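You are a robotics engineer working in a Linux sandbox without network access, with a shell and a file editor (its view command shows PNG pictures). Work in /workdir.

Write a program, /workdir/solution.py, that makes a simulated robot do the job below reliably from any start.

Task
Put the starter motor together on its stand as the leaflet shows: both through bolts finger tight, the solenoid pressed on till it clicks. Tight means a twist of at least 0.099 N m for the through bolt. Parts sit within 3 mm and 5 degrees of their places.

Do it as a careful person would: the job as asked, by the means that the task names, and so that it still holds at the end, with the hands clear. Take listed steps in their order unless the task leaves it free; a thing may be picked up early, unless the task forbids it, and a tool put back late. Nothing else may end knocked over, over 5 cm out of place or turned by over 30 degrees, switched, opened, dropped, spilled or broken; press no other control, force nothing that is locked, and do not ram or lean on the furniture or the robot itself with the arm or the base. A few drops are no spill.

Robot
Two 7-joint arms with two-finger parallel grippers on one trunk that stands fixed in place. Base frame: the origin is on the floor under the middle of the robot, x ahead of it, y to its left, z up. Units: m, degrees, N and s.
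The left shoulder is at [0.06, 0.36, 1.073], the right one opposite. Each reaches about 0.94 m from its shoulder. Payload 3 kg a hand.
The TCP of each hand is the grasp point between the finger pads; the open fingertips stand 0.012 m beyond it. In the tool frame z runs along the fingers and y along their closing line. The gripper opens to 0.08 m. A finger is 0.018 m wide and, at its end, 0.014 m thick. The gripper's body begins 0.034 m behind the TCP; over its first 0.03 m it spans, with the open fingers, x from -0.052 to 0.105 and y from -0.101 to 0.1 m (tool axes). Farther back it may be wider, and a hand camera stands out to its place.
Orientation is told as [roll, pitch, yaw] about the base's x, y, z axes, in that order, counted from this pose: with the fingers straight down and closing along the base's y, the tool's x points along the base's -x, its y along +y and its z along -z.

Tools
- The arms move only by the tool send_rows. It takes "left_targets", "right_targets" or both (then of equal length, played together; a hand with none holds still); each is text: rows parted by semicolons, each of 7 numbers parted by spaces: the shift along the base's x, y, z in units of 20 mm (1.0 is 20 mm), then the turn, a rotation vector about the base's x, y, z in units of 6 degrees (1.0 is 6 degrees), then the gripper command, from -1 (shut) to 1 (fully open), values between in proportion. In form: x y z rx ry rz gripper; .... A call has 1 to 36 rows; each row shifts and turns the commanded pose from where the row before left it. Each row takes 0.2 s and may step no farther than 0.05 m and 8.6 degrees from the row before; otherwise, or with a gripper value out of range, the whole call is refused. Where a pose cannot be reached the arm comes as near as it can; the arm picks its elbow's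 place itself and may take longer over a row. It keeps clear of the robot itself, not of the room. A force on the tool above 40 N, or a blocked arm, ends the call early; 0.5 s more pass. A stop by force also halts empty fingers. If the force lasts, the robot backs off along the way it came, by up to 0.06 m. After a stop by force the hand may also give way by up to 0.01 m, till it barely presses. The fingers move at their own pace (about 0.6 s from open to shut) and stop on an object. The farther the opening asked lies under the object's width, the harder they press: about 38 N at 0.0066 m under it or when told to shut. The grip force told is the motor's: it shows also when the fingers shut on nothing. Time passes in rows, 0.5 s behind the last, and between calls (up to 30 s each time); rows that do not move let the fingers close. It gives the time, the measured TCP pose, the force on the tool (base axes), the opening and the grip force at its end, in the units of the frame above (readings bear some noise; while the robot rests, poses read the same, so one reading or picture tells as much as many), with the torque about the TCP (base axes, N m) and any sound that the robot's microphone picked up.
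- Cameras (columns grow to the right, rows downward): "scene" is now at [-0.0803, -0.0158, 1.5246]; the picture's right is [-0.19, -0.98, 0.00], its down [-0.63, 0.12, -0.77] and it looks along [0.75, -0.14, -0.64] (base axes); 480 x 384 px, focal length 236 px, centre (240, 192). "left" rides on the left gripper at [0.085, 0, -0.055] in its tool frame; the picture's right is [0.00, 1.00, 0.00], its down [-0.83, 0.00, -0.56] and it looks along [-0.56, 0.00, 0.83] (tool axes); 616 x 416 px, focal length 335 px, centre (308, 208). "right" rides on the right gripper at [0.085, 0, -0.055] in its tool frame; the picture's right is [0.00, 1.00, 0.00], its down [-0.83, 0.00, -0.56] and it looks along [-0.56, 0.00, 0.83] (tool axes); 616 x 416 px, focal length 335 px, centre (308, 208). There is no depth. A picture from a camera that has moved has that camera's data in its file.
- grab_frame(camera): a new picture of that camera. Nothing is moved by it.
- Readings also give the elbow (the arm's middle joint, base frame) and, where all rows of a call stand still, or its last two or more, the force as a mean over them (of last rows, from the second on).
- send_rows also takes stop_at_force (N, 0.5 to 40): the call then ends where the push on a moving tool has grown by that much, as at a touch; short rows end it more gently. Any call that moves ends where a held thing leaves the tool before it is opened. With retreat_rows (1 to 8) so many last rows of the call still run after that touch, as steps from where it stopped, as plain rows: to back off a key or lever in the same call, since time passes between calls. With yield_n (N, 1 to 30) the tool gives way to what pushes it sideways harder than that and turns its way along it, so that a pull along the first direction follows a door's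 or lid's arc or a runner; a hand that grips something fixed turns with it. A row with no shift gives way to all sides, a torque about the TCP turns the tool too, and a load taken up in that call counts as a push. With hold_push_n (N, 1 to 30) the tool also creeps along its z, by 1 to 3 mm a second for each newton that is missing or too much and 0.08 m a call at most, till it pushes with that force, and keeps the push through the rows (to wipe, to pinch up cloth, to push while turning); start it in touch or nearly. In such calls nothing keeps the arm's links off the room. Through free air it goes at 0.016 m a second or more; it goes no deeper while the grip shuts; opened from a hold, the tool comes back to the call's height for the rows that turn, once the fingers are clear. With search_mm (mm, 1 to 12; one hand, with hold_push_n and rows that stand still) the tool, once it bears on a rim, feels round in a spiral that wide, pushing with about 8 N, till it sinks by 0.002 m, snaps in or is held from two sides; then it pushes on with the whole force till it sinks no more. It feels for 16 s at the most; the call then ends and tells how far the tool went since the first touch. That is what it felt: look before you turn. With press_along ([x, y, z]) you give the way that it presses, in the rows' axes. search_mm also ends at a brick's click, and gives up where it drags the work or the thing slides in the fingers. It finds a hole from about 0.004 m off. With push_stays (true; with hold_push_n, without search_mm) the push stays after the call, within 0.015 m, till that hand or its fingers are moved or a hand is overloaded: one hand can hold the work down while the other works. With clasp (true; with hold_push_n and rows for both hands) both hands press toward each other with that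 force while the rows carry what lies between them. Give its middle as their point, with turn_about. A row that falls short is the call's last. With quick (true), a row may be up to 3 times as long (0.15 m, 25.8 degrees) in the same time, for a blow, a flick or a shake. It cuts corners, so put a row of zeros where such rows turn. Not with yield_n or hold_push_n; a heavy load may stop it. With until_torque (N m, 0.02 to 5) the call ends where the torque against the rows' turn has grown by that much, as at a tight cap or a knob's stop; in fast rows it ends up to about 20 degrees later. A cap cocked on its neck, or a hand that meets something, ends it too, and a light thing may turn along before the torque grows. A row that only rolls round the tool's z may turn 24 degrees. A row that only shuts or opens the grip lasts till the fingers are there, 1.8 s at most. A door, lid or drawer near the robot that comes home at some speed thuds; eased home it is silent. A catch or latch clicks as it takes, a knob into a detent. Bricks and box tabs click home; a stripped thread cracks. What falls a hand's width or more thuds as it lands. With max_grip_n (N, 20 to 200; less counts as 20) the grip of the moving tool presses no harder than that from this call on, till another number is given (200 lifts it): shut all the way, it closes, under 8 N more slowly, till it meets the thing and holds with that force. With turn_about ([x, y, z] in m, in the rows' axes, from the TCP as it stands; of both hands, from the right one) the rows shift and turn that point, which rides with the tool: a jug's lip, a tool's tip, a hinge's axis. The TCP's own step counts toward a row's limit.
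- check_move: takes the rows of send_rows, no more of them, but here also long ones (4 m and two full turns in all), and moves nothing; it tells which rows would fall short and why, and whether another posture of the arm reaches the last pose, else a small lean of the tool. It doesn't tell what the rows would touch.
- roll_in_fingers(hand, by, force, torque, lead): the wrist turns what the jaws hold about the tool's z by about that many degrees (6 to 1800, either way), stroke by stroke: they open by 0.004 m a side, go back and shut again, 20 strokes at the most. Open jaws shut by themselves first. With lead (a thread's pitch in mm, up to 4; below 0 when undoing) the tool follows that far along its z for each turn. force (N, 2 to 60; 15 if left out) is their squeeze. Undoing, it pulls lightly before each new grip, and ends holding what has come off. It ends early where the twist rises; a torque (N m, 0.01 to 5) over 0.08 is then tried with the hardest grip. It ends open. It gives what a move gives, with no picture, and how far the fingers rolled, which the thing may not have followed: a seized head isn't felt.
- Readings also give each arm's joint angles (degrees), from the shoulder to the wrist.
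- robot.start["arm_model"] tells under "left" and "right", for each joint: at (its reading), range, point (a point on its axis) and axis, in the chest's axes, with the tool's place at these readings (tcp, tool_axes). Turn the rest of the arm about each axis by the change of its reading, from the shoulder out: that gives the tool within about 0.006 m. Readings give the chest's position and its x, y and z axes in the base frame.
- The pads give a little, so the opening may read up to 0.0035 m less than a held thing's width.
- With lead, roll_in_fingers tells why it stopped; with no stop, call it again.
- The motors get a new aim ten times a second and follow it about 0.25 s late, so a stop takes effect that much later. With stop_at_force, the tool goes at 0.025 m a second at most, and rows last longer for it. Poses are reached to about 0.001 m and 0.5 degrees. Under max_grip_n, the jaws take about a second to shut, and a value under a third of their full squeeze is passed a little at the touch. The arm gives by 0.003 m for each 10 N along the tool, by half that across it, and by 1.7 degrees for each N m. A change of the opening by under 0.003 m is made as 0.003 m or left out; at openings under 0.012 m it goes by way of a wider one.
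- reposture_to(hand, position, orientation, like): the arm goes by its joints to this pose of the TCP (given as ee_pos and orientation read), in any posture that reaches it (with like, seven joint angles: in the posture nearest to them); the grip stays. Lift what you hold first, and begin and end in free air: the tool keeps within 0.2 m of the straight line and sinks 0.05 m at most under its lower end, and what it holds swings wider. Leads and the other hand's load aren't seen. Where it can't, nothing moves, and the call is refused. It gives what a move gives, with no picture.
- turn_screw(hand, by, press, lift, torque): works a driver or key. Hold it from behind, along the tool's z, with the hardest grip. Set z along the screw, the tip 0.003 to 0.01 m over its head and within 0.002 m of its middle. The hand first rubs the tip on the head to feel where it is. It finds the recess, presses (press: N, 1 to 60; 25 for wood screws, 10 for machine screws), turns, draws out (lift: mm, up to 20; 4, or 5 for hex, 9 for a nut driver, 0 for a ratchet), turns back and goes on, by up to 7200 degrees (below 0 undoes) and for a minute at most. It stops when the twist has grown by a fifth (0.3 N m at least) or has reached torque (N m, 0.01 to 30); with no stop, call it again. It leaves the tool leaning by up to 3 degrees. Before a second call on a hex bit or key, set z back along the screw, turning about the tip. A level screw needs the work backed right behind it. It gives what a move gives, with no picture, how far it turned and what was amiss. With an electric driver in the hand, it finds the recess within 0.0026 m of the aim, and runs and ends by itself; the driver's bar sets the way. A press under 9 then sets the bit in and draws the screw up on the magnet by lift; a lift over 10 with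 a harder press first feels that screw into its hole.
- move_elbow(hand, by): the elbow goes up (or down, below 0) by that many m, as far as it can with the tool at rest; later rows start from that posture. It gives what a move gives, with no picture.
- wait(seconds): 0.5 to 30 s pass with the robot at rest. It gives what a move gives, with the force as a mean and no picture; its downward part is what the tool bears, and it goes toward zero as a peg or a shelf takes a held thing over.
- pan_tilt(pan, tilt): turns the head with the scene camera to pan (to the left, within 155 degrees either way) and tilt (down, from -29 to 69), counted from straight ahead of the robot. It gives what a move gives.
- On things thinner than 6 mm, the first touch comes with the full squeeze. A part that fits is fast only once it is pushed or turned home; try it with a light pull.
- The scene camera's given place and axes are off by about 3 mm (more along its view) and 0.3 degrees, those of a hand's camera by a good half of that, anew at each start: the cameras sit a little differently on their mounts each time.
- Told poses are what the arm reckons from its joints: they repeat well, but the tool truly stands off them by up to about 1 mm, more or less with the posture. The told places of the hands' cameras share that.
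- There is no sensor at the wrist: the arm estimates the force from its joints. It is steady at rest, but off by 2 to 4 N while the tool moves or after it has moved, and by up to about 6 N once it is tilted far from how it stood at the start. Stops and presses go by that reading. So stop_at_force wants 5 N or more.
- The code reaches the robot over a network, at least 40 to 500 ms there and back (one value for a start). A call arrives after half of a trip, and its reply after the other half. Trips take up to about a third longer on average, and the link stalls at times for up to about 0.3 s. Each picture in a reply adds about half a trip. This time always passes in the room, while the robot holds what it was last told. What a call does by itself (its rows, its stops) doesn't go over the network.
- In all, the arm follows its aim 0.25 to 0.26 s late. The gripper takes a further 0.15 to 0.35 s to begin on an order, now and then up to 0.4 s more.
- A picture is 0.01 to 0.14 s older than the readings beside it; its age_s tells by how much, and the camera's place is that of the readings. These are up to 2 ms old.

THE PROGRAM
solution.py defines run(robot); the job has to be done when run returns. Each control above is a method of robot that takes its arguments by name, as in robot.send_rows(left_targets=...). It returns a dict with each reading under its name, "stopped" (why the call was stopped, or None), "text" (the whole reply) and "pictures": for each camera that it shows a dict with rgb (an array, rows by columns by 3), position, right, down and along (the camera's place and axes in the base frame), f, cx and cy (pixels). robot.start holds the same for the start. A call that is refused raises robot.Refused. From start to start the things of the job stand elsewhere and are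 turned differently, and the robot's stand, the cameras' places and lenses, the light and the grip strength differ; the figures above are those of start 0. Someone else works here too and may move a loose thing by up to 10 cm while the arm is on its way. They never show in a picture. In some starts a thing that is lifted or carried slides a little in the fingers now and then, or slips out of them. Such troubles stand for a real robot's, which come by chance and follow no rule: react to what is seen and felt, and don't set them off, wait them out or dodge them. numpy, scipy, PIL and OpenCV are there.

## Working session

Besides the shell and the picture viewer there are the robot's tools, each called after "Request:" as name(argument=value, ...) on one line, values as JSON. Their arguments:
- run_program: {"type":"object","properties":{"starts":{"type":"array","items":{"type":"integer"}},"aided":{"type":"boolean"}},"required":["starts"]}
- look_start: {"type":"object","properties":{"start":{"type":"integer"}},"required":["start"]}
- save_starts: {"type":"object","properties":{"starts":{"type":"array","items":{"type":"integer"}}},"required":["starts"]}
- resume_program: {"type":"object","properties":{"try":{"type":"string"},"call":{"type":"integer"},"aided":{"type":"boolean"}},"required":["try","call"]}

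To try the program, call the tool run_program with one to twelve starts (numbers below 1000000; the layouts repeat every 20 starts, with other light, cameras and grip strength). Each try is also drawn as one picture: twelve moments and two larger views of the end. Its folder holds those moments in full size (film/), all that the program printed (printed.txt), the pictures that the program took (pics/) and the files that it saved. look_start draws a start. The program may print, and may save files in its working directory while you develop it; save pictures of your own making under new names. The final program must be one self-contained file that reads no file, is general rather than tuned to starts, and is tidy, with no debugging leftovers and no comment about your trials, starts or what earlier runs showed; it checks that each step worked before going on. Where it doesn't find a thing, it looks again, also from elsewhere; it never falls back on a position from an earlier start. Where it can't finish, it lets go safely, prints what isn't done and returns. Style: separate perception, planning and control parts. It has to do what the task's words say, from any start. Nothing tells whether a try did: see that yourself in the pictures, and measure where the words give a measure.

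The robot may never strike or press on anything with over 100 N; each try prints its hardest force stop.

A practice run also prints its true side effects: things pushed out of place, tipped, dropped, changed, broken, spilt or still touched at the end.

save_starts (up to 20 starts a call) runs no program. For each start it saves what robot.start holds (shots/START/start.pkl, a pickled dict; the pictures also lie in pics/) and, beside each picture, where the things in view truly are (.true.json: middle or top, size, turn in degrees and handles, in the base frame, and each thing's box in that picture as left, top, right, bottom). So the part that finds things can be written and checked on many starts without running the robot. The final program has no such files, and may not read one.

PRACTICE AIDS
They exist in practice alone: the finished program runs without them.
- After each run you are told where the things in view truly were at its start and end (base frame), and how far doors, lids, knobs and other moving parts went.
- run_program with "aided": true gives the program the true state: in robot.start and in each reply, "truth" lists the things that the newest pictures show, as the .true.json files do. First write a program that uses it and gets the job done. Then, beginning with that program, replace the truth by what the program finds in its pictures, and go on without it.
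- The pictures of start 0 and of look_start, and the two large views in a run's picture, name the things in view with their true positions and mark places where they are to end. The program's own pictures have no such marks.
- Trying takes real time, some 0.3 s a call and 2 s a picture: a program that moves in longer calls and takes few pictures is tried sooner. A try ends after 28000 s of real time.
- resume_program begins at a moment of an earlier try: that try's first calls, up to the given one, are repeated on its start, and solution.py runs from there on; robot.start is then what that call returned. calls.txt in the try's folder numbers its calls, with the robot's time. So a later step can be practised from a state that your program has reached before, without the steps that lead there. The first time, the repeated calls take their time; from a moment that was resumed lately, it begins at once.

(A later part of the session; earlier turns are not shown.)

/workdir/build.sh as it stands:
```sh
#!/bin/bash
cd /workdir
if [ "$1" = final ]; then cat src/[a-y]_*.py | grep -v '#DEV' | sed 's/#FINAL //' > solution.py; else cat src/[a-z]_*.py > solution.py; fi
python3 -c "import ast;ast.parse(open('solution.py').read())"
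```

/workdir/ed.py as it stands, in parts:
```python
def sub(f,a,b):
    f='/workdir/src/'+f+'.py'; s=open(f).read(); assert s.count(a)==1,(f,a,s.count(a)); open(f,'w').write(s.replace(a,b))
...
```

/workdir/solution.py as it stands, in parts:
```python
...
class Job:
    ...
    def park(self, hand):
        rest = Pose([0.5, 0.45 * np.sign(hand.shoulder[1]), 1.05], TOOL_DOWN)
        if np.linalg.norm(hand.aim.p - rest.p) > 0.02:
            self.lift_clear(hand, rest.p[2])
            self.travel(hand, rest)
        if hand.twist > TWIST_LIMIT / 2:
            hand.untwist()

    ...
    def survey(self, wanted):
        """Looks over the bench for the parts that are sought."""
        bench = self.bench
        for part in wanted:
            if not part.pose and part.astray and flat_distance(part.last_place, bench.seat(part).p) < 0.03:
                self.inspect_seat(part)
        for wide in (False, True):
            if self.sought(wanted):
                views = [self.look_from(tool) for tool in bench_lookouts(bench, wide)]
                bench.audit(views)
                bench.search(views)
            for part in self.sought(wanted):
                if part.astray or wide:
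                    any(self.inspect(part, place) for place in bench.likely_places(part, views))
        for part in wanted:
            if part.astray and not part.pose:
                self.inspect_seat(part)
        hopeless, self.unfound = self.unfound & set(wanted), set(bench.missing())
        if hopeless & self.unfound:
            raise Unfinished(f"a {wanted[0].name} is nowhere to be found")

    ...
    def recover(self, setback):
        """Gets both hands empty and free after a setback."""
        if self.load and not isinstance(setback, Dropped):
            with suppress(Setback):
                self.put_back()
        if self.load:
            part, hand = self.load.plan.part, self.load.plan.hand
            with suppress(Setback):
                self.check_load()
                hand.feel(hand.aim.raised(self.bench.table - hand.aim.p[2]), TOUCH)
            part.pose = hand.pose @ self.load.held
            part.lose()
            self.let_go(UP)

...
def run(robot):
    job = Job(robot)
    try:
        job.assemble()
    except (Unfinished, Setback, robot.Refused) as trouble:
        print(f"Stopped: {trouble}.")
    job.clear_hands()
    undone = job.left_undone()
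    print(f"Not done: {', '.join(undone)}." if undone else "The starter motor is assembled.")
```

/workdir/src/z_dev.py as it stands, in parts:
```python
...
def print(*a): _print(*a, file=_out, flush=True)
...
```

```bash
cd /workdir && head -300 src/c_perception.py
```

```text
# =============================================================================
# Perception
# =============================================================================

CAMERA = Pose([0.085, 0.0, -0.055],
              np.array([[0.0, 1.0, 0.0], [-0.8269, 0.0, -0.56236], [-0.56236, 0.0, 0.8269]]).T)

# Straight edges of one finger pad in the tool frame (y counted from the jaw's
# face), each with the sign of the brightness step across it.
PAD_EDGES = MM * np.array([[[9.0, -0.32, 9.09], [9.0, 8.70, 9.29]],
                           [[9.0, 9.12, 7.14], [9.0, 9.18, -4.37]],
                           [[-9.0, 1.51, -5.33], [-9.0, 7.62, -5.50]],
                           [[4.89, 8.87, -5.0], [-7.15, 8.88, -5.0]]])
PAD_EDGE_SIGNS = np.array([-1.0, -1.0, 1.0, -1.0])

# Boxes (low and high corner) that cover one finger, in the same frame.
FINGER_BOXES = MM * np.array([[[-10.0, -0.5, -6.5], [10.0, 15.5, 13.0]],
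                              [[-11.0, 7.0, -15.0], [11.0, 23.0, -4.0]],
                              [[-12.0, 12.0, -36.0], [12.0, 29.0, -13.0]]])


def sample(image, pixels, method=cv2.INTER_LINEAR):
    """Values of an image at an array of (column, row) positions."""
    count = pixels.size // 2
    table = np.zeros((count // 256 + 1, 256, 2), np.float32)
    table.reshape(-1, 2)[:count] = pixels.reshape(-1, 2)
    values = cv2.remap(image, table, None, method, borderMode=cv2.BORDER_REPLICATE)
    return values.reshape((-1,) + image.shape[2:])[:count].reshape(pixels.shape[:-1] + image.shape[2:])


def batches(items, size):
    """The items in lots that fit into memory when each one takes `size` samples."""
    return np.array_split(items, len(items) * size // 100000 + 1)


def peak(profiles, offsets, weights=1.0):
    """Sub-sample position and height of the highest point of each profile."""
    index = (profiles * weights)[..., 1:-1].argmax(-1)[..., None] + 1
    before, top, after = (np.take_along_axis(profiles, index + i, -1)[..., 0] for i in (-1, 0, 1))
    shift = 0.5 * (before - after) / np.minimum(before - 2 * top + after, -1e-6)
    return offsets[index[..., 0]] + np.clip(shift, -1, 1) * (offsets[1] - offsets[0]), top


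class View:
    """A picture with the pose of its camera and, for a hand camera, of the hand."""

    def __init__(self, picture, camera, tool=None, opening=None):
        self.rgb = np.asarray(picture["rgb"], np.float32)
        self.focal = picture["f"]
        self.centre = np.array([picture["cx"], picture["cy"]]) - 0.5
        self.size = np.array(self.rgb.shape[1::-1])
        self.camera, self.tool, self.opening = camera, tool, opening
        self.tone = cv2.GaussianBlur(np.sqrt(self.rgb + 20.0), (0, 0), 0.6)
        self.slope = [cv2.Sobel(self.tone, cv2.CV_32F, dx, 1 - dx, ksize=3) / 8 for dx in (1, 0)]

    @cached_property
    def tint(self):
        """Warmth, hue and brightness of each pixel against the table, which is the bluest large thing in view."""
        levels = np.log(cv2.GaussianBlur(self.rgb, (0, 0), 0.8) + 10.0)
        some = levels[::4, ::4].reshape(-1, 3)
        blueness = some[:, 2] - some[:, 0]
        red, green, blue = np.moveaxis(levels - np.median(some[blueness > np.percentile(blueness, 75)], 0), -1, 0)
        return np.stack([red - blue, (red + blue) / 2 - green, green], -1)

    def likeness(self, colours):
        """How well each pixel matches one of the colours, from 0 to 1."""
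        misses = [(((self.tint - np.float32(mean)) / np.float32(spread)) ** 2).sum(-1) for mean, spread in colours]
        return 1 / (1 + (np.min(misses, 0) / 1.8) ** 2)

    def cover(self, placed):
        """A mask of the pixels that the fingers and the placed shapes take up."""
        mask = np.zeros(self.rgb.shape[:2], np.float32)
        solids = [pose.apply(face) for shape, pose in placed for face in shape.circles()]
        if self.tool is not None:
            solids += [self.tool.apply((np.array(list(product(*box.T))) + [0, self.opening / 2, 0]) * [1, side, 1])
                       for box in FINGER_BOXES for side in (1, -1)]
        for solid in solids:
            if self.camera.local(solid)[:, 2].min() > 0.01:
                cv2.fillConvexPoly(mask, cv2.convexHull(np.rint(self.project(solid)).astype(np.int32)), 1.0)
        mask = cv2.dilate(mask, np.ones((3, 3)))
        mask[[0, -1]] = mask[:, [0, -1]] = 1.0
        return mask

    def project(self, points):
        local = self.camera.local(points)
        return local[..., :2] / np.maximum(local[..., 2:], 1e-3) * self.focal + self.centre

    def rays(self, pixels):
        plane = (np.asarray(pixels, float) - self.centre) / self.focal
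        return unit(np.concatenate([plane, np.ones_like(plane[..., :1])], -1) @ self.camera.R.T)

    def at_height(self, pixels, z):
        rays = self.rays(pixels)
        return self.camera.p + rays * (z - self.camera.p[2]) / np.minimum(rays[..., 2:], -1e-3)

    def normals(self, points, tangents):
        """Picture positions of edge points and the unit normals of the edges there."""
        pixels = self.project(points)
        along = unit(self.project(points + 1e-4 * tangents) - pixels)
        return pixels, np.stack([-along[..., 1], along[..., 0]], -1)

    def shows(self, points, margin=3.0):
        """Which points lie inside the picture and are not behind a finger."""
        pixels = self.project(points)
        seen = ((pixels > margin) & (pixels < self.size - 1 - margin)).all(-1)
        if self.tool is None:
            return seen
        for side in (1.0, -1.0):
            mirror, jaw = np.array([1.0, side, 1.0]), np.array([0.0, self.opening / 2, 0.0])
            eye = self.tool.local(self.camera.p) * mirror - jaw
            sight = self.tool.local(points) * mirror - jaw - eye
            sight = np.where(np.abs(sight) < 1e-9, 1e-9, sight)
            for low, high in FINGER_BOXES:
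                a, b = (low - eye) / sight, (high - eye) / sight
                enter, leave = np.minimum(a, b).max(-1), np.maximum(a, b).min(-1)
                seen &= (enter > leave) | (enter > 1.0)
        return seen


def calibrate_mount(picture, opening):
    """Where a hand camera really sits on its hand, from the open pads in its picture.

    Returns the shift (m, tool frame), the roll (degrees) and the remaining misfit (px).
    """
    grey = cv2.GaussianBlur(np.asarray(picture["rgb"], np.float32).mean(-1), (0, 0), 0.6)
    share = np.linspace(0, 1, 14)[:, None]
    points = PAD_EDGES[:, None, 0] * (1 - share) + PAD_EDGES[:, None, 1] * share + [0, opening / 2, 0]
    tangents = np.broadcast_to((PAD_EDGES[:, 1] - PAD_EDGES[:, 0])[:, None], points.shape)
    points, tangents = (np.stack([a, a * [1, -1, 1]]) for a in (points, unit(tangents)))
    signs = np.outer([1.0, -1.0], PAD_EDGE_SIGNS)[..., None]
    view = View(picture, CAMERA)

    def outline(mount):
        view.camera = mounted_camera(mount[:3] * MM, mount[3])
        return view.normals(points, tangents)

    mount = np.zeros(4)
    for span in (14.0, 6.0, 2.5, 2.0):
        pixels, normals = outline(mount)
        offsets = np.arange(-span - 0.5, span + 0.51, 0.25)
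        across = sample(grey, pixels[..., None, :] + normals[..., None, :] * offsets[:, None],
                        cv2.INTER_CUBIC).mean(2)
        gaps, contrast = peak((across[..., 4:] - across[..., :-4]) * signs, offsets[2:-2])
        jacobian = np.stack([((outline(mount + 0.01 * step)[0] - pixels) * normals).sum(-1).mean(2).ravel() / 0.01
                             for step in np.eye(4)], -1)
        trust = np.clip(contrast.ravel() / 15, 0.02, 1.0) ** 2
        weights = trust
        for _ in range(5):
            change = np.linalg.solve(jacobian.T @ (jacobian * weights[:, None]) + np.diag([0.01, 0.01, 0.01, 0.1]),
                                     jacobian.T @ (weights * gaps.ravel()))
            misfit = gaps.ravel() - jacobian @ change
            weights = trust / (1 + (4 * misfit / span) ** 2)
        mount += change
    return mount[:3] * MM, mount[3], float(np.sqrt(np.mean(misfit ** 2)))


def mounted_camera(shift, roll):
    return Pose(CAMERA.p + shift, CAMERA.R @ about_z(roll))


@dataclass
class Fit:
    """A measured pose, with the share of the shape's edges that were found where it puts them."""
    pose: Pose
    support: float
    points: int


def in_sight(points, view, placed):
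    """Which points the view shows, with none of the placed shapes in front of them."""
    seen = view.shows(points)
    for shape, pose in placed:
        seen[seen] = ~shape.hides(pose.local(points[seen]), pose.local(view.camera.p))
    return seen


def visible_edges(shape, pose, view, others=(), spacing=2.5):
    """Edge points and tangents (base frame) of a placed shape that the view can see."""
    eye = pose.local(view.camera.p)
    points, tangents = shape.edges(eye, spacing * np.linalg.norm(eye - shape.middle) / view.focal)
    points, tangents = pose.apply(points), tangents @ pose.R.T
    keep = in_sight(points, view, [(shape, pose), *others])
    return points[keep], tangents[keep]


def edge_strength(view, pixels, normals):
    """How clearly an edge with the given normal runs through each pixel, from 0 to 1."""
    dx, dy = (sample(slope, pixels) for slope in view.slope)
    nx, ny = normals[..., :1], normals[..., 1:]
    across = ((dx * nx + dy * ny) ** 2).sum(-1)
    along = ((dy * nx - dx * ny) ** 2).sum(-1)
    return np.sqrt(across / (across + 12 * along + 0.15))


def slide_shape(shape, pose, views, shifts, others=()):
    """Mean edge strength of the shape after each of the given shifts."""
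    total, count = np.zeros(len(shifts)), 0
    for view in views:
        points, tangents = visible_edges(shape, pose, view, others, spacing=4.0)
        if len(points):
            normals = view.normals(points, tangents)[1]
            total += np.concatenate([edge_strength(view, view.project(points + some[:, None]), normals).sum(1)
                                     for some in batches(shifts, len(points))])
            count += len(points)
    return total / max(count, 1)


def grid(*axes):
    """All sums of multiples of the axes; each is given as (direction, reach, step)."""
    shifts = np.zeros((1, 3))
    for direction, reach, step in axes:
        count = int(np.ceil(reach / step))
        line = np.arange(-count, count + 1)[:, None] * step * np.asarray(direction)
        shifts = (shifts[:, None] + line).reshape(-1, 3)
    return shifts


def refine(shape, pose, views, slack, others=(), axes=np.eye(3), prior=None, pivot=None,
           spans=(3.0, 2.0, 1.5, 1.5)):
    """Fits a shape's edges to the pictures.

    `slack` tells how far the pose may plausibly lie from `prior`: three shifts
    (mm) and three turns (degrees, about `pivot`), along the columns of `axes`.
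    """
    prior = prior or pose
    pivot = shape.middle if pivot is None else pivot
    stiffness = np.diag(1 / np.maximum(slack, 1e-3) ** 2)
    for span in spans:
        centre = pose.apply(pivot)
        rows, gaps, strengths = [], [], []
        for view in views:
            points, tangents = visible_edges(shape, pose, view, others)
            if not len(points):
                continue
            pixels, normals = view.normals(points, tangents)
            offsets = np.arange(-span - 1.0, span + 1.01, 0.5)
            line = pixels[:, None] + normals[:, None] * offsets[:, None]
            tone = sum(sample(view.tone, line + side * normals[:, None, ::-1] * [-1, 1], cv2.INTER_CUBIC)
                       for side in (-1.0, 0.0, 1.0)) / 3
            step = np.linalg.norm(tone[:, 2:] - tone[:, :-2], axis=-1)
            crest = np.pad((step[:, 1:-1] >= step[:, :-2]) & (step[:, 1:-1] >= step[:, 2:]), ((0, 0), (1, 1)))
            gap, height = peak(step, offsets[1:-1], crest * np.exp(-(offsets[1:-1] / span) ** 2))
            motions = [MM * axis + 0 * points for axis in axes.T]
            motions += [np.radians(1.0) * np.cross(axis, points - centre) for axis in axes.T]
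            rows.append(np.stack([((view.project(points + 0.01 * motion) - pixels) * normals).sum(-1) / 0.01
                                  for motion in motions], -1))
            gaps.append(gap)
            strengths.append(crest.any(1) * height ** 2 / (height ** 2 + 0.15))
        if not rows:
            return Fit(pose, 0.0, 0)
        jacobian, gap, strength = (np.concatenate(a) for a in (rows, gaps, strengths))
        strayed = np.concatenate([(centre - prior.apply(pivot)) / MM @ axes,
                                  rotation_vector(pose.R @ prior.R.T) @ axes])
        misfit = gap
        for scale in np.linspace(span / 2, span / 3.5, 4):
            weights = strength / (1 + (misfit / scale) ** 2) ** 2
            information = jacobian.T @ (jacobian * weights[:, None]) + stiffness
            change = np.linalg.solve(information, jacobian.T @ (weights * gap) - stiffness @ strayed)
            misfit = gap - jacobian @ change
        pose = pose.turned(rotation(axes @ change[3:]), centre).shifted(MM * axes @ change[:3])
    support = float(np.mean(strength * (np.abs(misfit) < 0.8)))
    return Fit(pose, support, len(gap))


def polish(shape, pose, views, slack, turns, others=()):
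    """The best of the fits that start from the pose and from it turned a little either way about its own axes."""
    starts = [pose.turned(rotation(side * pose.R @ turn), pose.apply(shape.middle)) for turn in turns for side in (1, -1)]
    return max((refine(shape, start, views, slack, others) for start in [pose] + starts), key=lambda fit: fit.support)


def best_yaw(shape, pose, views, others=()):
    """The pose turned about its own axis to where its edges match best."""
    for reach, step in ((shape.period / 2, 5.0), (4.0, 2.0)):
        turned = [Pose(pose.p, pose.R @ about_z(angle)) for angle in np.arange(-reach, reach + 0.1, step)]
        pose = max(turned, key=lambda option: slide_shape(shape, option, views, np.zeros((1, 3)), others)[0])
    return pose


def sight_thread(pose, view):
    """Tips a bolt toward or away from the camera till its bright thread begins where the picture shows it."""
    head = pose.apply(UP * BOLT_HEAD)
    side = unit(np.cross(pose.R[:, 2], head - view.camera.p))
    angles = np.arange(-14.0, 14.0, 0.1)
    heights = BOLT_THREAD + MM * np.array([-2.2, -1.2, 1.2, 2.2, 6.0, 12.0, 20.0, 30.0])
    facing = pose.apply(UP * heights[:, None]) + 2.5 * MM * np.cross(pose.R[:, 2], side) - head
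    points = head + np.stack([facing @ rotation(side * angle).T for angle in angles])
    tones = sum(sample(view.tone, view.project(points + side * offset * MM)) for offset in (-1, 0, 1))[..., :2].mean(-1) / 3
    step = tones[:, :2].mean(1) - tones[:, 2:4].mean(1) - np.abs(np.diff(tones[:, 2:])).sum(1)
    best = np.argmax(step - 0.003 * angles ** 2)
    if step[best] < 0.5:
        return None
    return pose.turned(rotation(side * angles[best]), head)


def measure_bolt(pose, view, others=()):
    """Fits a bolt whose head lies about where `pose` puts it."""
    head = UP * BOLT_HEAD
    sight = unit((pose.apply(head) - view.camera.p) * [1, 1, 0])
```

```bash
cd /workdir && tail -n +301 src/c_perception.py
```

```text
    axes = np.stack([sight, np.cross(UP, sight), UP], -1)
    swings = [pose.turned(rotation(sight * angle), pose.apply(head)) for angle in np.arange(-6, 6.1, 0.25)]
    pose = max(swings, key=lambda option: slide_shape(BOLT, option, [view], np.zeros((1, 3)), others)[0])
    fit = refine(BOLT, pose, [view], (1.0, 1.0, 0.6, 2.0, 0.01, 3.0), others, axes, pivot=head)
    pose = sight_thread(fit.pose, view) if in_sight(fit.pose.apply([UP * BOLT_THREAD]), view, others)[0] else None
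    if pose is None:
        return fit
    return refine(BOLT, pose, [view], (0.3, 0.3, 0.3, 0.3, 0.1, 1.0), others, axes, pivot=head, spans=(1.5, 1.5))


def centre_brushes(pose, views, others):
    """Turns a brush holder till its brass brush boxes lie where the views show their colour."""
    across = np.linspace(-9 * MM, 9 * MM, 37)
    patch = np.array([[[radius, side, BRUSH_HOLDER.height] for side in across] for radius in MM * np.arange(16.0, 20.6, 1.5)])
    for _ in range(2):
        offsets = []
        for view, turn in product(views, (0.0, 90.0)):
            pair = [pose.apply(patch @ about_z(turn + half)) for half in (0.0, 180.0)]
            if all(in_sight(points.reshape(-1, 3), view, others).all() for points in pair):
                for points in pair:
                    hue = sample(view.tint, view.project(points))[..., 1].mean(0)
                    ground, brass = np.median(hue[np.abs(across) > 7 * MM]), np.median(hue[np.abs(across) < 3 * MM])
                    share = np.clip((ground - hue) / max(ground - brass, 0.03) * 1.6 - 0.3, 0.0, 1.0)
                    offsets.append(share @ across / max(share.sum(), 1.0))
        pose = pose @ upright((0, 0, 0), np.degrees(np.mean(offsets or [0.0]) / patch[..., 0].mean()))
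    return pose


def measure_resting(shape, pose, views, reach, others=(), slack=(3.0, 3.0, 0.5, 0.0, 0.0, 5.0), any_yaw=False):
    """Fits a part that rests within `reach` of `pose`, the same way up."""
    step = 1.3 * min(np.linalg.norm(pose.apply(shape.middle) - view.camera.p) / view.focal for view in views)
    shifts = grid(([1, 0, 0], reach, step), ([0, 1, 0], reach, step))
    pose = pose.shifted(shifts[slide_shape(shape, pose, views, shifts, others).argmax()])
    if shape is BOLT and pose.tilt < STANDING_TILT:
        return measure_bolt(best_yaw(BOLT, pose, views, others), views[-1], others)
    if any_yaw and shape.period:
        pose = refine(shape, pose, views, slack, others, spans=(3.0, 2.0)).pose
        fit = polish(shape, best_yaw(shape, pose, views, others), views, slack, [4 * UP], others)
        return replace(fit, pose=centre_brushes(fit.pose, views, others)) if shape is BRUSH_HOLDER else fit
    return refine(shape, pose, views, slack, others)


def measure_held(part, expected, view):
    """Fits a part between the fingers; `expected` is its pose in the tool frame, from which it may have slid."""
    shape, pose = part.shape, view.tool @ expected
    closing = view.tool.R[:, 1]
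    axes = np.stack([unit(np.cross(closing, UP)), closing, UP], -1)
    pivot = pose.local(view.tool.p)

    def fitted(start, prior):
        if shape is BOLT:
            return measure_bolt(start, view)
        return refine(shape, start, [view], (0.6, 0.5, 0.6, 0.5, 1.0, 0.0), axes=axes, prior=prior,
                      pivot=pivot, spans=(4.0, 3.0, 2.0, 1.5, 1.5))

    shifts = grid((axes[:, 0], 2 * MM, 0.5 * MM), (UP, 2 * MM, 0.25 * MM))
    fit = fitted(pose.shifted(shifts[slide_shape(shape, pose, [view], shifts).argmax()]), pose)
    shifts = grid((axes[:, 0], 2.4 * MM, 0.6 * MM), (UP, 6 * MM, 0.4 * MM)) - 4 * MM * UP
    starts = []
    for angle in np.arange(-15.0, 15.1, 3.0):
        swung = pose.turned(rotation(closing * angle), view.tool.p)
        strengths = slide_shape(shape, swung, [view], shifts)
        starts.append((strengths.max(), swung.shifted(shifts[strengths.argmax()])))
    slid = max((fitted(start, start) for _, start in sorted(starts, key=lambda entry: -entry[0])[:3]),
               key=lambda option: option.support)
    dev_note("   slid?", round(fit.support, 2), round(slid.support, 2), dev_mm(slid.pose.apply(pivot) - fit.pose.apply(pivot)), rotation_vector(slid.pose.R @ fit.pose.R.T).round(1))  #DEV
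    shown = np.linalg.norm(view.project(slid.pose.apply(shape.skin)) - view.project(fit.pose.apply(shape.skin)), axis=1)
    dev_note("      px", round(shown.max(), 1), round(shown.mean(), 1))  #DEV
    return slid if slid.support > fit.support + 0.06 and shown.mean() > 2.5 else fit


def measure_seated(shape, seat, heights, views, others):
    """Fits a part that sits on the axis of `seat`, between the two heights over it."""
    shifts = grid(([1, 0, 0], MM, 0.5 * MM), ([0, 1, 0], MM, 0.5 * MM), (UP, np.ptp(heights) / 2, 0.4 * MM))
    shifts += UP * np.mean(heights)
    strengths = slide_shape(shape, seat, views, shifts, others) - 30 * np.hypot(shifts[:, 0], shifts[:, 1])
    return refine(shape, seat.shifted(shifts[strengths.argmax()]), views, (0.7, 0.7, 1.5, 0.7, 0.7, 3.0), others)


def measure_head(seat, views, others):
    """Fits the head of a bolt that hangs in its ear; `seat` is the bolt's pose where its thread begins to bite."""
    options = [measure_seated(BOLT_HEAD_ONLY, upright(seat.p, yaw), (-8 * MM, 7 * MM), views, others) for yaw in (0, 15, 30, 45)]
    return max(options, key=lambda option: option.support)


def colour_share(shape, pose, views, others, colours):
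    """How well the views show the colours where the placed shape should be seen, from 0 to 1."""
    spots = pose.apply(shape.spots(300))
    values = np.concatenate([sample(view.likeness(colours), view.project(spots[in_sight(spots, view, others)])) for view in views])
    return float(values.sum() / (len(values) + 1))


class Colouring:
    """Where some views show certain colours; what the fingers and the placed shapes take up does not count."""

    def __init__(self, views, colours, placed=(), ground=(TABLE_BLUE,)):
        self.maps = []
        for view in views:
            free = 1.0 - view.cover(placed)
            own, other = view.likeness(colours), view.likeness(ground)
            self.maps.append((view, np.stack([own * free, other * free, free], -1)))

    def blobs(self, spots, places, reach=None):
        """For each place: how well the colours show on the spots, and the ground on a ring round them."""
        middle = spots.mean(0)
        reach = reach or np.linalg.norm(spots - middle, axis=1).max() + 5 * MM
        total, weight = np.full(len(places), 0.3 * np.log(0.1)), np.full(len(places), 0.3)
        for view, layers in self.maps:
            centres = view.project(places + middle)
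            for shown in batches(np.flatnonzero(((centres > 0) & (centres < view.size)).all(1)), len(spots) + 8):
                own, _, seen = sample(layers, view.project(places[shown, None] + spots)).mean(1).T
                sizes = view.focal * reach / np.linalg.norm(places[shown] + middle - view.camera.p, axis=1)
                ring = centres[shown, None] + sizes[:, None, None] * circle(1.0, 0.0, 8)[:, :2]
                _, ground, free = sample(layers, ring).mean(1).T
                total[shown] += seen ** 2 * np.log(own / (seen + 0.01) * (0.5 + 0.5 * (ground + 0.1) / (free + 0.2)) + 0.03)
                weight[shown] += seen ** 2
        return np.exp(total / weight)

    def contrast(self, shape, middles, turns):
        """For poses given by the shape's middle and axes: how well it stands out from the ground there."""
        spots = middles[:, None] + (shape.spots(24) - shape.middle) @ np.swapaxes(turns, 1, 2)
        axes, total, weight = turns[:, :, 2], np.zeros(len(turns)), 0.4
        for view, layers in self.maps:
            sight = unit(view.camera.p - middles)
            side = unit(np.cross(axes, sight))
            angles = np.degrees(np.arccos(np.clip((sight * axes).sum(1), -1.0, 1.0)))
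            frames = np.stack([np.cross(side, axes), side, axes], 1)
            outline = shape.outlines[np.rint(angles / 5).astype(int)].reshape(len(middles), -1, 3) @ frames
            values = sample(layers, view.project(np.concatenate([spots, middles[:, None] + outline], 1)))
            own, ground, seen = np.moveaxis(values, -1, 0)
            body, (inside, outside) = (own + seen) / 2 - 1.5 * ground, np.split(ground[:, 24:], 2, 1)
            total += body[:, :24].mean(1) + 2 * ((seen[:, 24:64] - inside) * outside).mean(1)
            weight += seen.mean(1)
        return total / weight / 3


def best_places(scores, places, count, apart):
    """The best few of the places, each some way from the better ones, with their scores."""
    scores, least = scores.copy(), 0.5 * scores.max()
    for _ in range(count):
        best = scores.argmax()
        if scores[best] <= least:
            return
        yield places[best], scores[best]
        scores[np.linalg.norm(places - places[best], axis=1) < apart] = 0.0


def clearest(views, shape, pose, others, count):
    """The views that show most of the placed shape."""
    amounts = [len(visible_edges(shape, pose, view, others, spacing=5.0)[0]) for view in views]
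    return [views[i] for i in np.argsort(amounts)[::-1][:count] if amounts[i] > 0.3 * max(amounts)]


def measure_housing(pose, views):
    """Fits the nose housing from a pose that may be off by a few millimetres and degrees."""
    options = [measure_resting(HOUSING, upright(pose.p, pose.yaw + turn), views, 5 * MM, (), (4.0, 4.0, 3.0, 0.0, 0.0, 5.0))
               for turn in (-4.0, -2.0, 0.0, 2.0, 4.0)]
    return max(options, key=lambda option: option.support)


def find_housing(space, views):
    """Looks for the nose housing on its red stand at all the places given; gives its fit, or None."""
    body = np.concatenate([circle(26 * MM, 0.0, 6), circle(12 * MM, -10 * MM, 3)])
    plate = np.concatenate([circle(50 * MM, -40 * MM, 8), circle(66 * MM, -76 * MM, 8)])
    scores = Colouring(views, [ALUMINIUM], ground=[STAND_RED]).blobs(body, space) * Colouring(views, [STAND_RED]).blobs(plate, space)
    fits = []
    for place, _ in best_places(scores, space, 3, 0.04):
        seeing = clearest(views, HOUSING_BORE, Pose(place), (), 3)
        shifts = grid(([1, 0, 0], 0.03, 0.002), ([0, 1, 0], 0.03, 0.002), (UP, 0.036, 0.003))
        for shift, _ in best_places(slide_shape(HOUSING_BORE, Pose(place), seeing, shifts), shifts, 3, 0.008):
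            pose = best_yaw(HOUSING, Pose(place + shift), seeing)
            pose = refine(HOUSING, pose, seeing[:1], (4.0, 4.0, 6.0, 0.0, 0.0, 5.0), spans=(4.0, 3.0)).pose
            fits.append(measure_housing(pose, seeing[:1]))
    return max((fit for fit in fits if fit.support > 0.5), key=lambda fit: fit.support, default=None)


def find_standing(part, area, views, placed):
    """Looks for an upright part all over an area of the table; gives its fit, or None."""
    shape = part.shape
    stance = Pose(UP * RACK_FLOOR * bool(part.rack))
    spots = shape.spots(400)
    spots = spots[spots[:, 2] >= (BOLT_HEAD - 5 * MM if shape is BOLT else part.rack)]
    colouring = Colouring(views, COLOURS[shape], placed, [TABLE_BLUE] + [BROWN, CREAM] * bool(part.rack))
    scores = colouring.blobs(stance.apply(spots[::max(1, len(spots) // 24)]), area)
    found = []
    for place, score in best_places(scores, area, 10, max(0.02, shape.radius)):
        pose = stance.shifted(place)
        near = [(other, at) for other, at in placed if flat_distance(at.p, place) < 0.16]
        near += [(rack_shape(part.rack), pose)] * bool(part.rack)
        fits = [measure_resting(shape, pose, [view], (16 if part.rack and shape is not BOLT else 7) * MM, near, any_yaw=True)
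                for view in clearest(views, shape, pose, near, 2)]
        if fits:
            support = sum(fit.support * fit.points for fit in fits) / (sum(fit.points for fit in fits) + 12)
            fit = max(fits, key=lambda option: option.support * option.points / (option.points + 12))
            found.append((support * score ** 0.5, fit))
            dev_cand(part, fit, score, found[-1][0])  #DEV
    merit, fit = max(found, key=lambda entry: entry[0], default=(0.0, None))
    return fit if merit > 0.28 and fit.support > 0.5 else None


def likely_poses(shape, place, colouring, table, count=30, trials=80):
    """Poses near a place in which the shape stands out best, found by swarms of random trials; best first."""
    random = np.random.default_rng(0)
    spots = shape.spots(100) - shape.middle
    size = np.linalg.norm(spots, axis=1).max()
    tilts = np.resize([0, 90, 90, 180, 90, 45, 90, 90, 135, 90], count)
    turns = np.array([about_z(137.5 * i) @ rotation([0.0, tilt, 0.0]) for i, tilt in enumerate(tilts)])
    middles = place + turns[:, :, 2] * np.resize([-0.4, 0.0, 0.4], count)[:, None] * shape.height
    for spread in np.geomspace(0.8, 0.02, 14):
        turn, shift = random.normal(size=(2, count * trials, 3)) * random.random((2, count * trials, 3)) ** 2 * spread
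        turn[::trials] = shift[::trials] = 0.0
        before = turns.repeat(trials, 0)
        turns = Rotation.from_rotvec(2 * turn).as_matrix() @ before
        pivots = random.uniform(-0.5, 0.5, (count * trials, 1)) * shape.height
        middles = middles.repeat(trials, 0) + size * shift + pivots * (before - turns)[:, :, 2]
        resting = table + 1.5 * MM - (turns[:, 2] @ spots.T).min(1)
        middles[:, 2] = np.maximum(middles[:, 2], resting)
        scores = (colouring.contrast(shape, middles, turns) - np.minimum(5 * (middles[:, 2] - resting), 0.04)
                  - 20 * np.maximum(np.linalg.norm(middles - place, axis=1) - size, 0.0))
        best = np.arange(count) * trials + scores.reshape(count, trials).argmax(1)
        middles, turns, scores = middles[best], turns[best], scores[best]
    kept = []
    for i in np.argsort(-scores):
        if all(abs(turns[i, :, 2] @ turns[j, :, 2]) < 0.98 or np.linalg.norm(middles[i] - middles[j]) > 0.2 * size for j in kept):
            kept.append(i)
    return [Pose(middles[i], turns[i]) @ Pose(-shape.middle) for i in kept]


LOOSE_SLACK = (3.0, 3.0, 3.0, 8.0, 8.0, 8.0)


def flipped(shape, pose):
    """The pose with the shape's ends exchanged."""
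    return pose @ Pose(2 * shape.middle, rotation([180.0, 0.0, 0.0]))


def measure_loose(shape, pose, views, others=(), reach=5 * MM):
    """Fits a part that may lie any way up, from a rough pose."""
    step = 1.5 * min(np.linalg.norm(pose.apply(shape.middle) - view.camera.p) / view.focal for view in views)
    shifts = grid((pose.R[:, 0], reach / 2, step), (pose.R[:, 1], reach / 2, step), (pose.R[:, 2], reach, step))
    pose = pose.shifted(shifts[slide_shape(shape, pose, views, shifts, others).argmax()])
    pose = refine(shape, pose, views, LOOSE_SLACK, others, spans=(6.0, 4.0, 3.0, 2.0)).pose
    if shape.period:
        pose = best_yaw(shape, pose, views, others)
    return refine(shape, pose, views, LOOSE_SLACK, others)


def find_fallen(shape, space, views, placed, table, count):
    """Looks for a part in any attitude at so many of the places; gives its fits with their merits, best first."""
    def colouring(some):
        return Colouring(some, COLOURS[shape], placed, [TABLE_BLUE, STAND_RED])

    core = min(shape.radius, shape.height / 2, 0.02) / 2 * np.concatenate([np.eye(3), -np.eye(3)])
    scores = colouring(views).blobs(core, space, max(shape.radius, min(shape.height / 2, 0.04)) + 0.008)
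    found = []
    for place, _ in best_places(scores, space, count, 0.03):
        near = [(other, at) for other, at in placed if flat_distance(at.p, place) < 0.16]
        colours = colouring([view for view in views if view.shows(place[None])[0]])
        poses = likely_poses(shape, place, colours, table)[:5]
        seeing = clearest(views, shape, poses[0], near, 3)
        if not seeing:
            continue
        fits = [measure_loose(shape, pose, seeing, near) for pose in poses + [flipped(shape, pose) for pose in poses]]
        most = max(fit.points for fit in fits) + 1
        for fit in fits:
            contrast = colours.contrast(shape, fit.pose.apply(shape.middle)[None], fit.pose.R[None])[0]
            found.append((((fit.support - 0.3) * np.sqrt(fit.points / most) + 0.5) * max(contrast, 0.0), fit))
    return sorted(found, key=lambda entry: -entry[0])


def find_near_seat(part, seat, views, others):
    """Looks for a part that has fallen onto its seat and may be caught on the way in; gives its fit, or None."""
    shape, starts = part.shape, []
    shifts = grid(([1, 0, 0], 0.012, 0.002), ([0, 1, 0], 0.012, 0.002), (UP, 0.008, 0.002))
    for height, tip in product(np.arange(0.006, part.entry + 0.014, 0.016), [0 * UP, *circle(10.0, 0.0, 6), *circle(22.0, 0.0, 8)]):
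        pose = seat.turned(rotation(tip), seat.apply(shape.middle)).raised(height)
        strengths = slide_shape(shape, pose, views, shifts, others)
        starts.append((strengths.max(), pose.shifted(shifts[strengths.argmax()])))
    fits = [measure_loose(shape, pose, views, others, 2 * MM) for _, pose in sorted(starts, key=lambda entry: -entry[0])[:8]]
    merits = [fit.support * np.sqrt(colour_share(shape, fit.pose, views, others, COLOURS[shape])) for fit in fits]
    dev_note("   near seat", [(dev_mm(f.pose.p - seat.p), round(f.pose.tilt), round(f.support, 2), round(m, 2)) for f, m in zip(fits, merits)])  #DEV
    return fits[np.argmax(merits)] if max(merits) > 0.33 else None
```

```bash
cd /workdir && cat ed.py && python3 - <<'E'
from ed import *
sub('f_job', 'f"a {wanted[0].name} is nowhere to be found"', 'f"the {wanted[0].name} is nowhere to be found"')
sub('f_job', '''        with suppress(Setback):
            self.recover(None)
        for hand in self.hands:
            with suppress(Setback):
                self.park(hand)
''', '''        with suppress(Setback, self.link.robot.Refused):
            self.recover(None)
        for hand in self.hands:
            with suppress(Setback, self.link.robot.Refused):
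                self.park(hand)
''')
sub('f_job', '''    except (Unfinished, Setback, robot.Refused) as trouble:
        print(f"Stopped: {trouble}.")
''', '''    except (Unfinished, Setback) as trouble:
        print(f"Stopped: {trouble}.")
    except Exception as fault:
        print(f"Stopped by a fault: {fault!r}.")
        raise  #DEV
''')
E
./build.sh final && grep -n -i "dev_\|#DEV\|#FINAL" solution.py; python3 -m pyflakes solution.py 2>&1 | head; wc -l solution.py; diff solution_025.py solution.py; tail -18 solution.py
```

```text
def sub(f,a,b):
    f='/workdir/src/'+f+'.py'; s=open(f).read(); assert s.count(a)==1,(f,a,s.count(a)); open(f,'w').write(s.replace(a,b))
def cut(f,a,z,b):
    f='/workdir/src/'+f+'.py'; s=open(f).read(); i=s.index(a); j=s.index(z,i+1) if z else len(s); open(f,'w').write(s[:i]+b+s[j:])
python3.13: No module named pyflakes
2293 solution.py
300d299
< BOLT_END_ONLY = Shape((0, 0, [(0, 5), (2.5, 5, SOFT), (2.5, 18), (2.5, 45, SOFT), (0, 45)]))
706c705
<     pose = sight_thread(fit.pose, view)
---
>     pose = sight_thread(fit.pose, view) if in_sight(fit.pose.apply([UP * BOLT_THREAD]), view, others)[0] else None
785,795d783
< def measure_shank(seat, views, others):
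<     """How far the lower end of a bolt stands from the axis of `seat`, going by views from two sides."""
<     sides, offsets = [unit(np.cross(UP, seat.p - view.camera.p)) for view in views], []
<     for view, side in zip(views, sides):
<         shifts = grid((side, 12 * MM, 0.4 * MM))
<         colours = [colour_share(BOLT_END_ONLY, seat.shifted(shift), [view], others, COLOURS[BOLT]) for shift in shifts]
<         merits = slide_shape(BOLT_END_ONLY, seat, [view], shifts, others) * np.sqrt(colours) * (1 - 30 * np.abs(shifts @ side))
<         offsets.append(shifts[merits.argmax()] @ side)
<     return float(np.linalg.norm(np.linalg.lstsq(np.array(sides), offsets, rcond=None)[0]))
< 
< 
1137c1125,1128
<         """Takes a bolt as installed if its head hangs at the right height and its end stands in the tapped hole."""
---
>         """Takes a bolt as installed if the height of its head shows that its end stands in the tapped hole.
> 
>         On the rim of the hole it would stand 3 mm higher, and beside the hole it would hang 5 mm lower.
>         """
1140,1142c1131
<         if height is not None and abs(height) < 2.8 * MM:
<             hole = upright(self.housing.pose.apply([*bolt.seat[:2], 0.0]))
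<             bolt.installed = measure_shank(hole, views, self.blockers(bolt, hole, views)) < 3.5 * MM
---
>         bolt.installed = height is not None and abs(height) < 2 * MM
1937,1941c1926,1927
<         """Looks closely at a part's seat, for a bolt past both sides of the motor; returns whether the part is there."""
<         seat = self.bench.seat(part)
<         ahead = seat.yaw - bearing(seat.p - self.nearest_hand(seat.p).shoulder)
<         turns = (ahead - 65, ahead + 65) if part.shape is BOLT else (-50, 0, 50)
<         views = self.close_views(seat.p + UP * part.shape.height, 0.09, turns)
---
>         """Looks closely at a part's seat from three sides; returns whether the part is there."""
>         views = self.close_views(self.bench.seat(part).p + UP * part.shape.height, 0.09, (-50, 0, 50))
1968c1954
<             raise Unfinished(f"a {wanted[0].name} is nowhere to be found")
---
>             raise Unfinished(f"the {wanted[0].name} is nowhere to be found")
2043c2029
<             part.installed = part.shape is BOLT and np.linalg.norm(part.pose.p - self.bench.seat(part).p) < 7 * MM
---
>             part.installed = part.shape is BOLT and flat_distance(plan.pick.p, self.bench.seat(part).p) < 5 * MM
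2257c2243
<         for bolt in bolts * 24:
---
>         for bolt in bolts * 40:
2290c2276
<         with suppress(Setback):
---
>         with suppress(Setback, self.link.robot.Refused):
2293c2279
<             with suppress(Setback):
---
>             with suppress(Setback, self.link.robot.Refused):
2301c2287
<     except (Unfinished, Setback, robot.Refused) as trouble:
---
>     except (Unfinished, Setback) as trouble:
2302a2289,2290
>     except Exception as fault:
>         print(f"Stopped by a fault: {fault!r}.")
        with suppress(Setback, self.link.robot.Refused):
            self.recover(None)
        for hand in self.hands:
            with suppress(Setback, self.link.robot.Refused):
                self.park(hand)


def run(robot):
    job = Job(robot)
    try:
        job.assemble()
    except (Unfinished, Setback) as trouble:
        print(f"Stopped: {trouble}.")
    except Exception as fault:
        print(f"Stopped by a fault: {fault!r}.")
    job.clear_hands()
    undone = job.left_undone()
    print(f"Not done: {', '.join(undone)}." if undone else "The starter motor is assembled.")
```

```bash
cd /workdir && cp solution.py solution_028.py && rm -rf src_028 && cp -r src src_028 && python3 - <<'E'
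import ast,re
s=open('solution.py').read()
t=ast.parse(s)
# unused top-level names
names=[]
for n in t.body:
    if isinstance(n,(ast.FunctionDef,ast.ClassDef)): names.append(n.name)
    if isinstance(n,ast.ClassDef):
        names+= [m.name for m in n.body if isinstance(m,ast.FunctionDef) and not m.name.startswith('__')]
    if isinstance(n,ast.Assign):
        for tg in n.targets:
            names+=[e.id for e in ast.walk(tg) if isinstance(e,ast.Name)]
for n in names:
    if len(re.findall(r'\b'+n+r'\b',s))<2: print('unused',n)
print(max(len(l) for l in s.splitlines()))
E
```

```text
unused at_height
unused run
137
```

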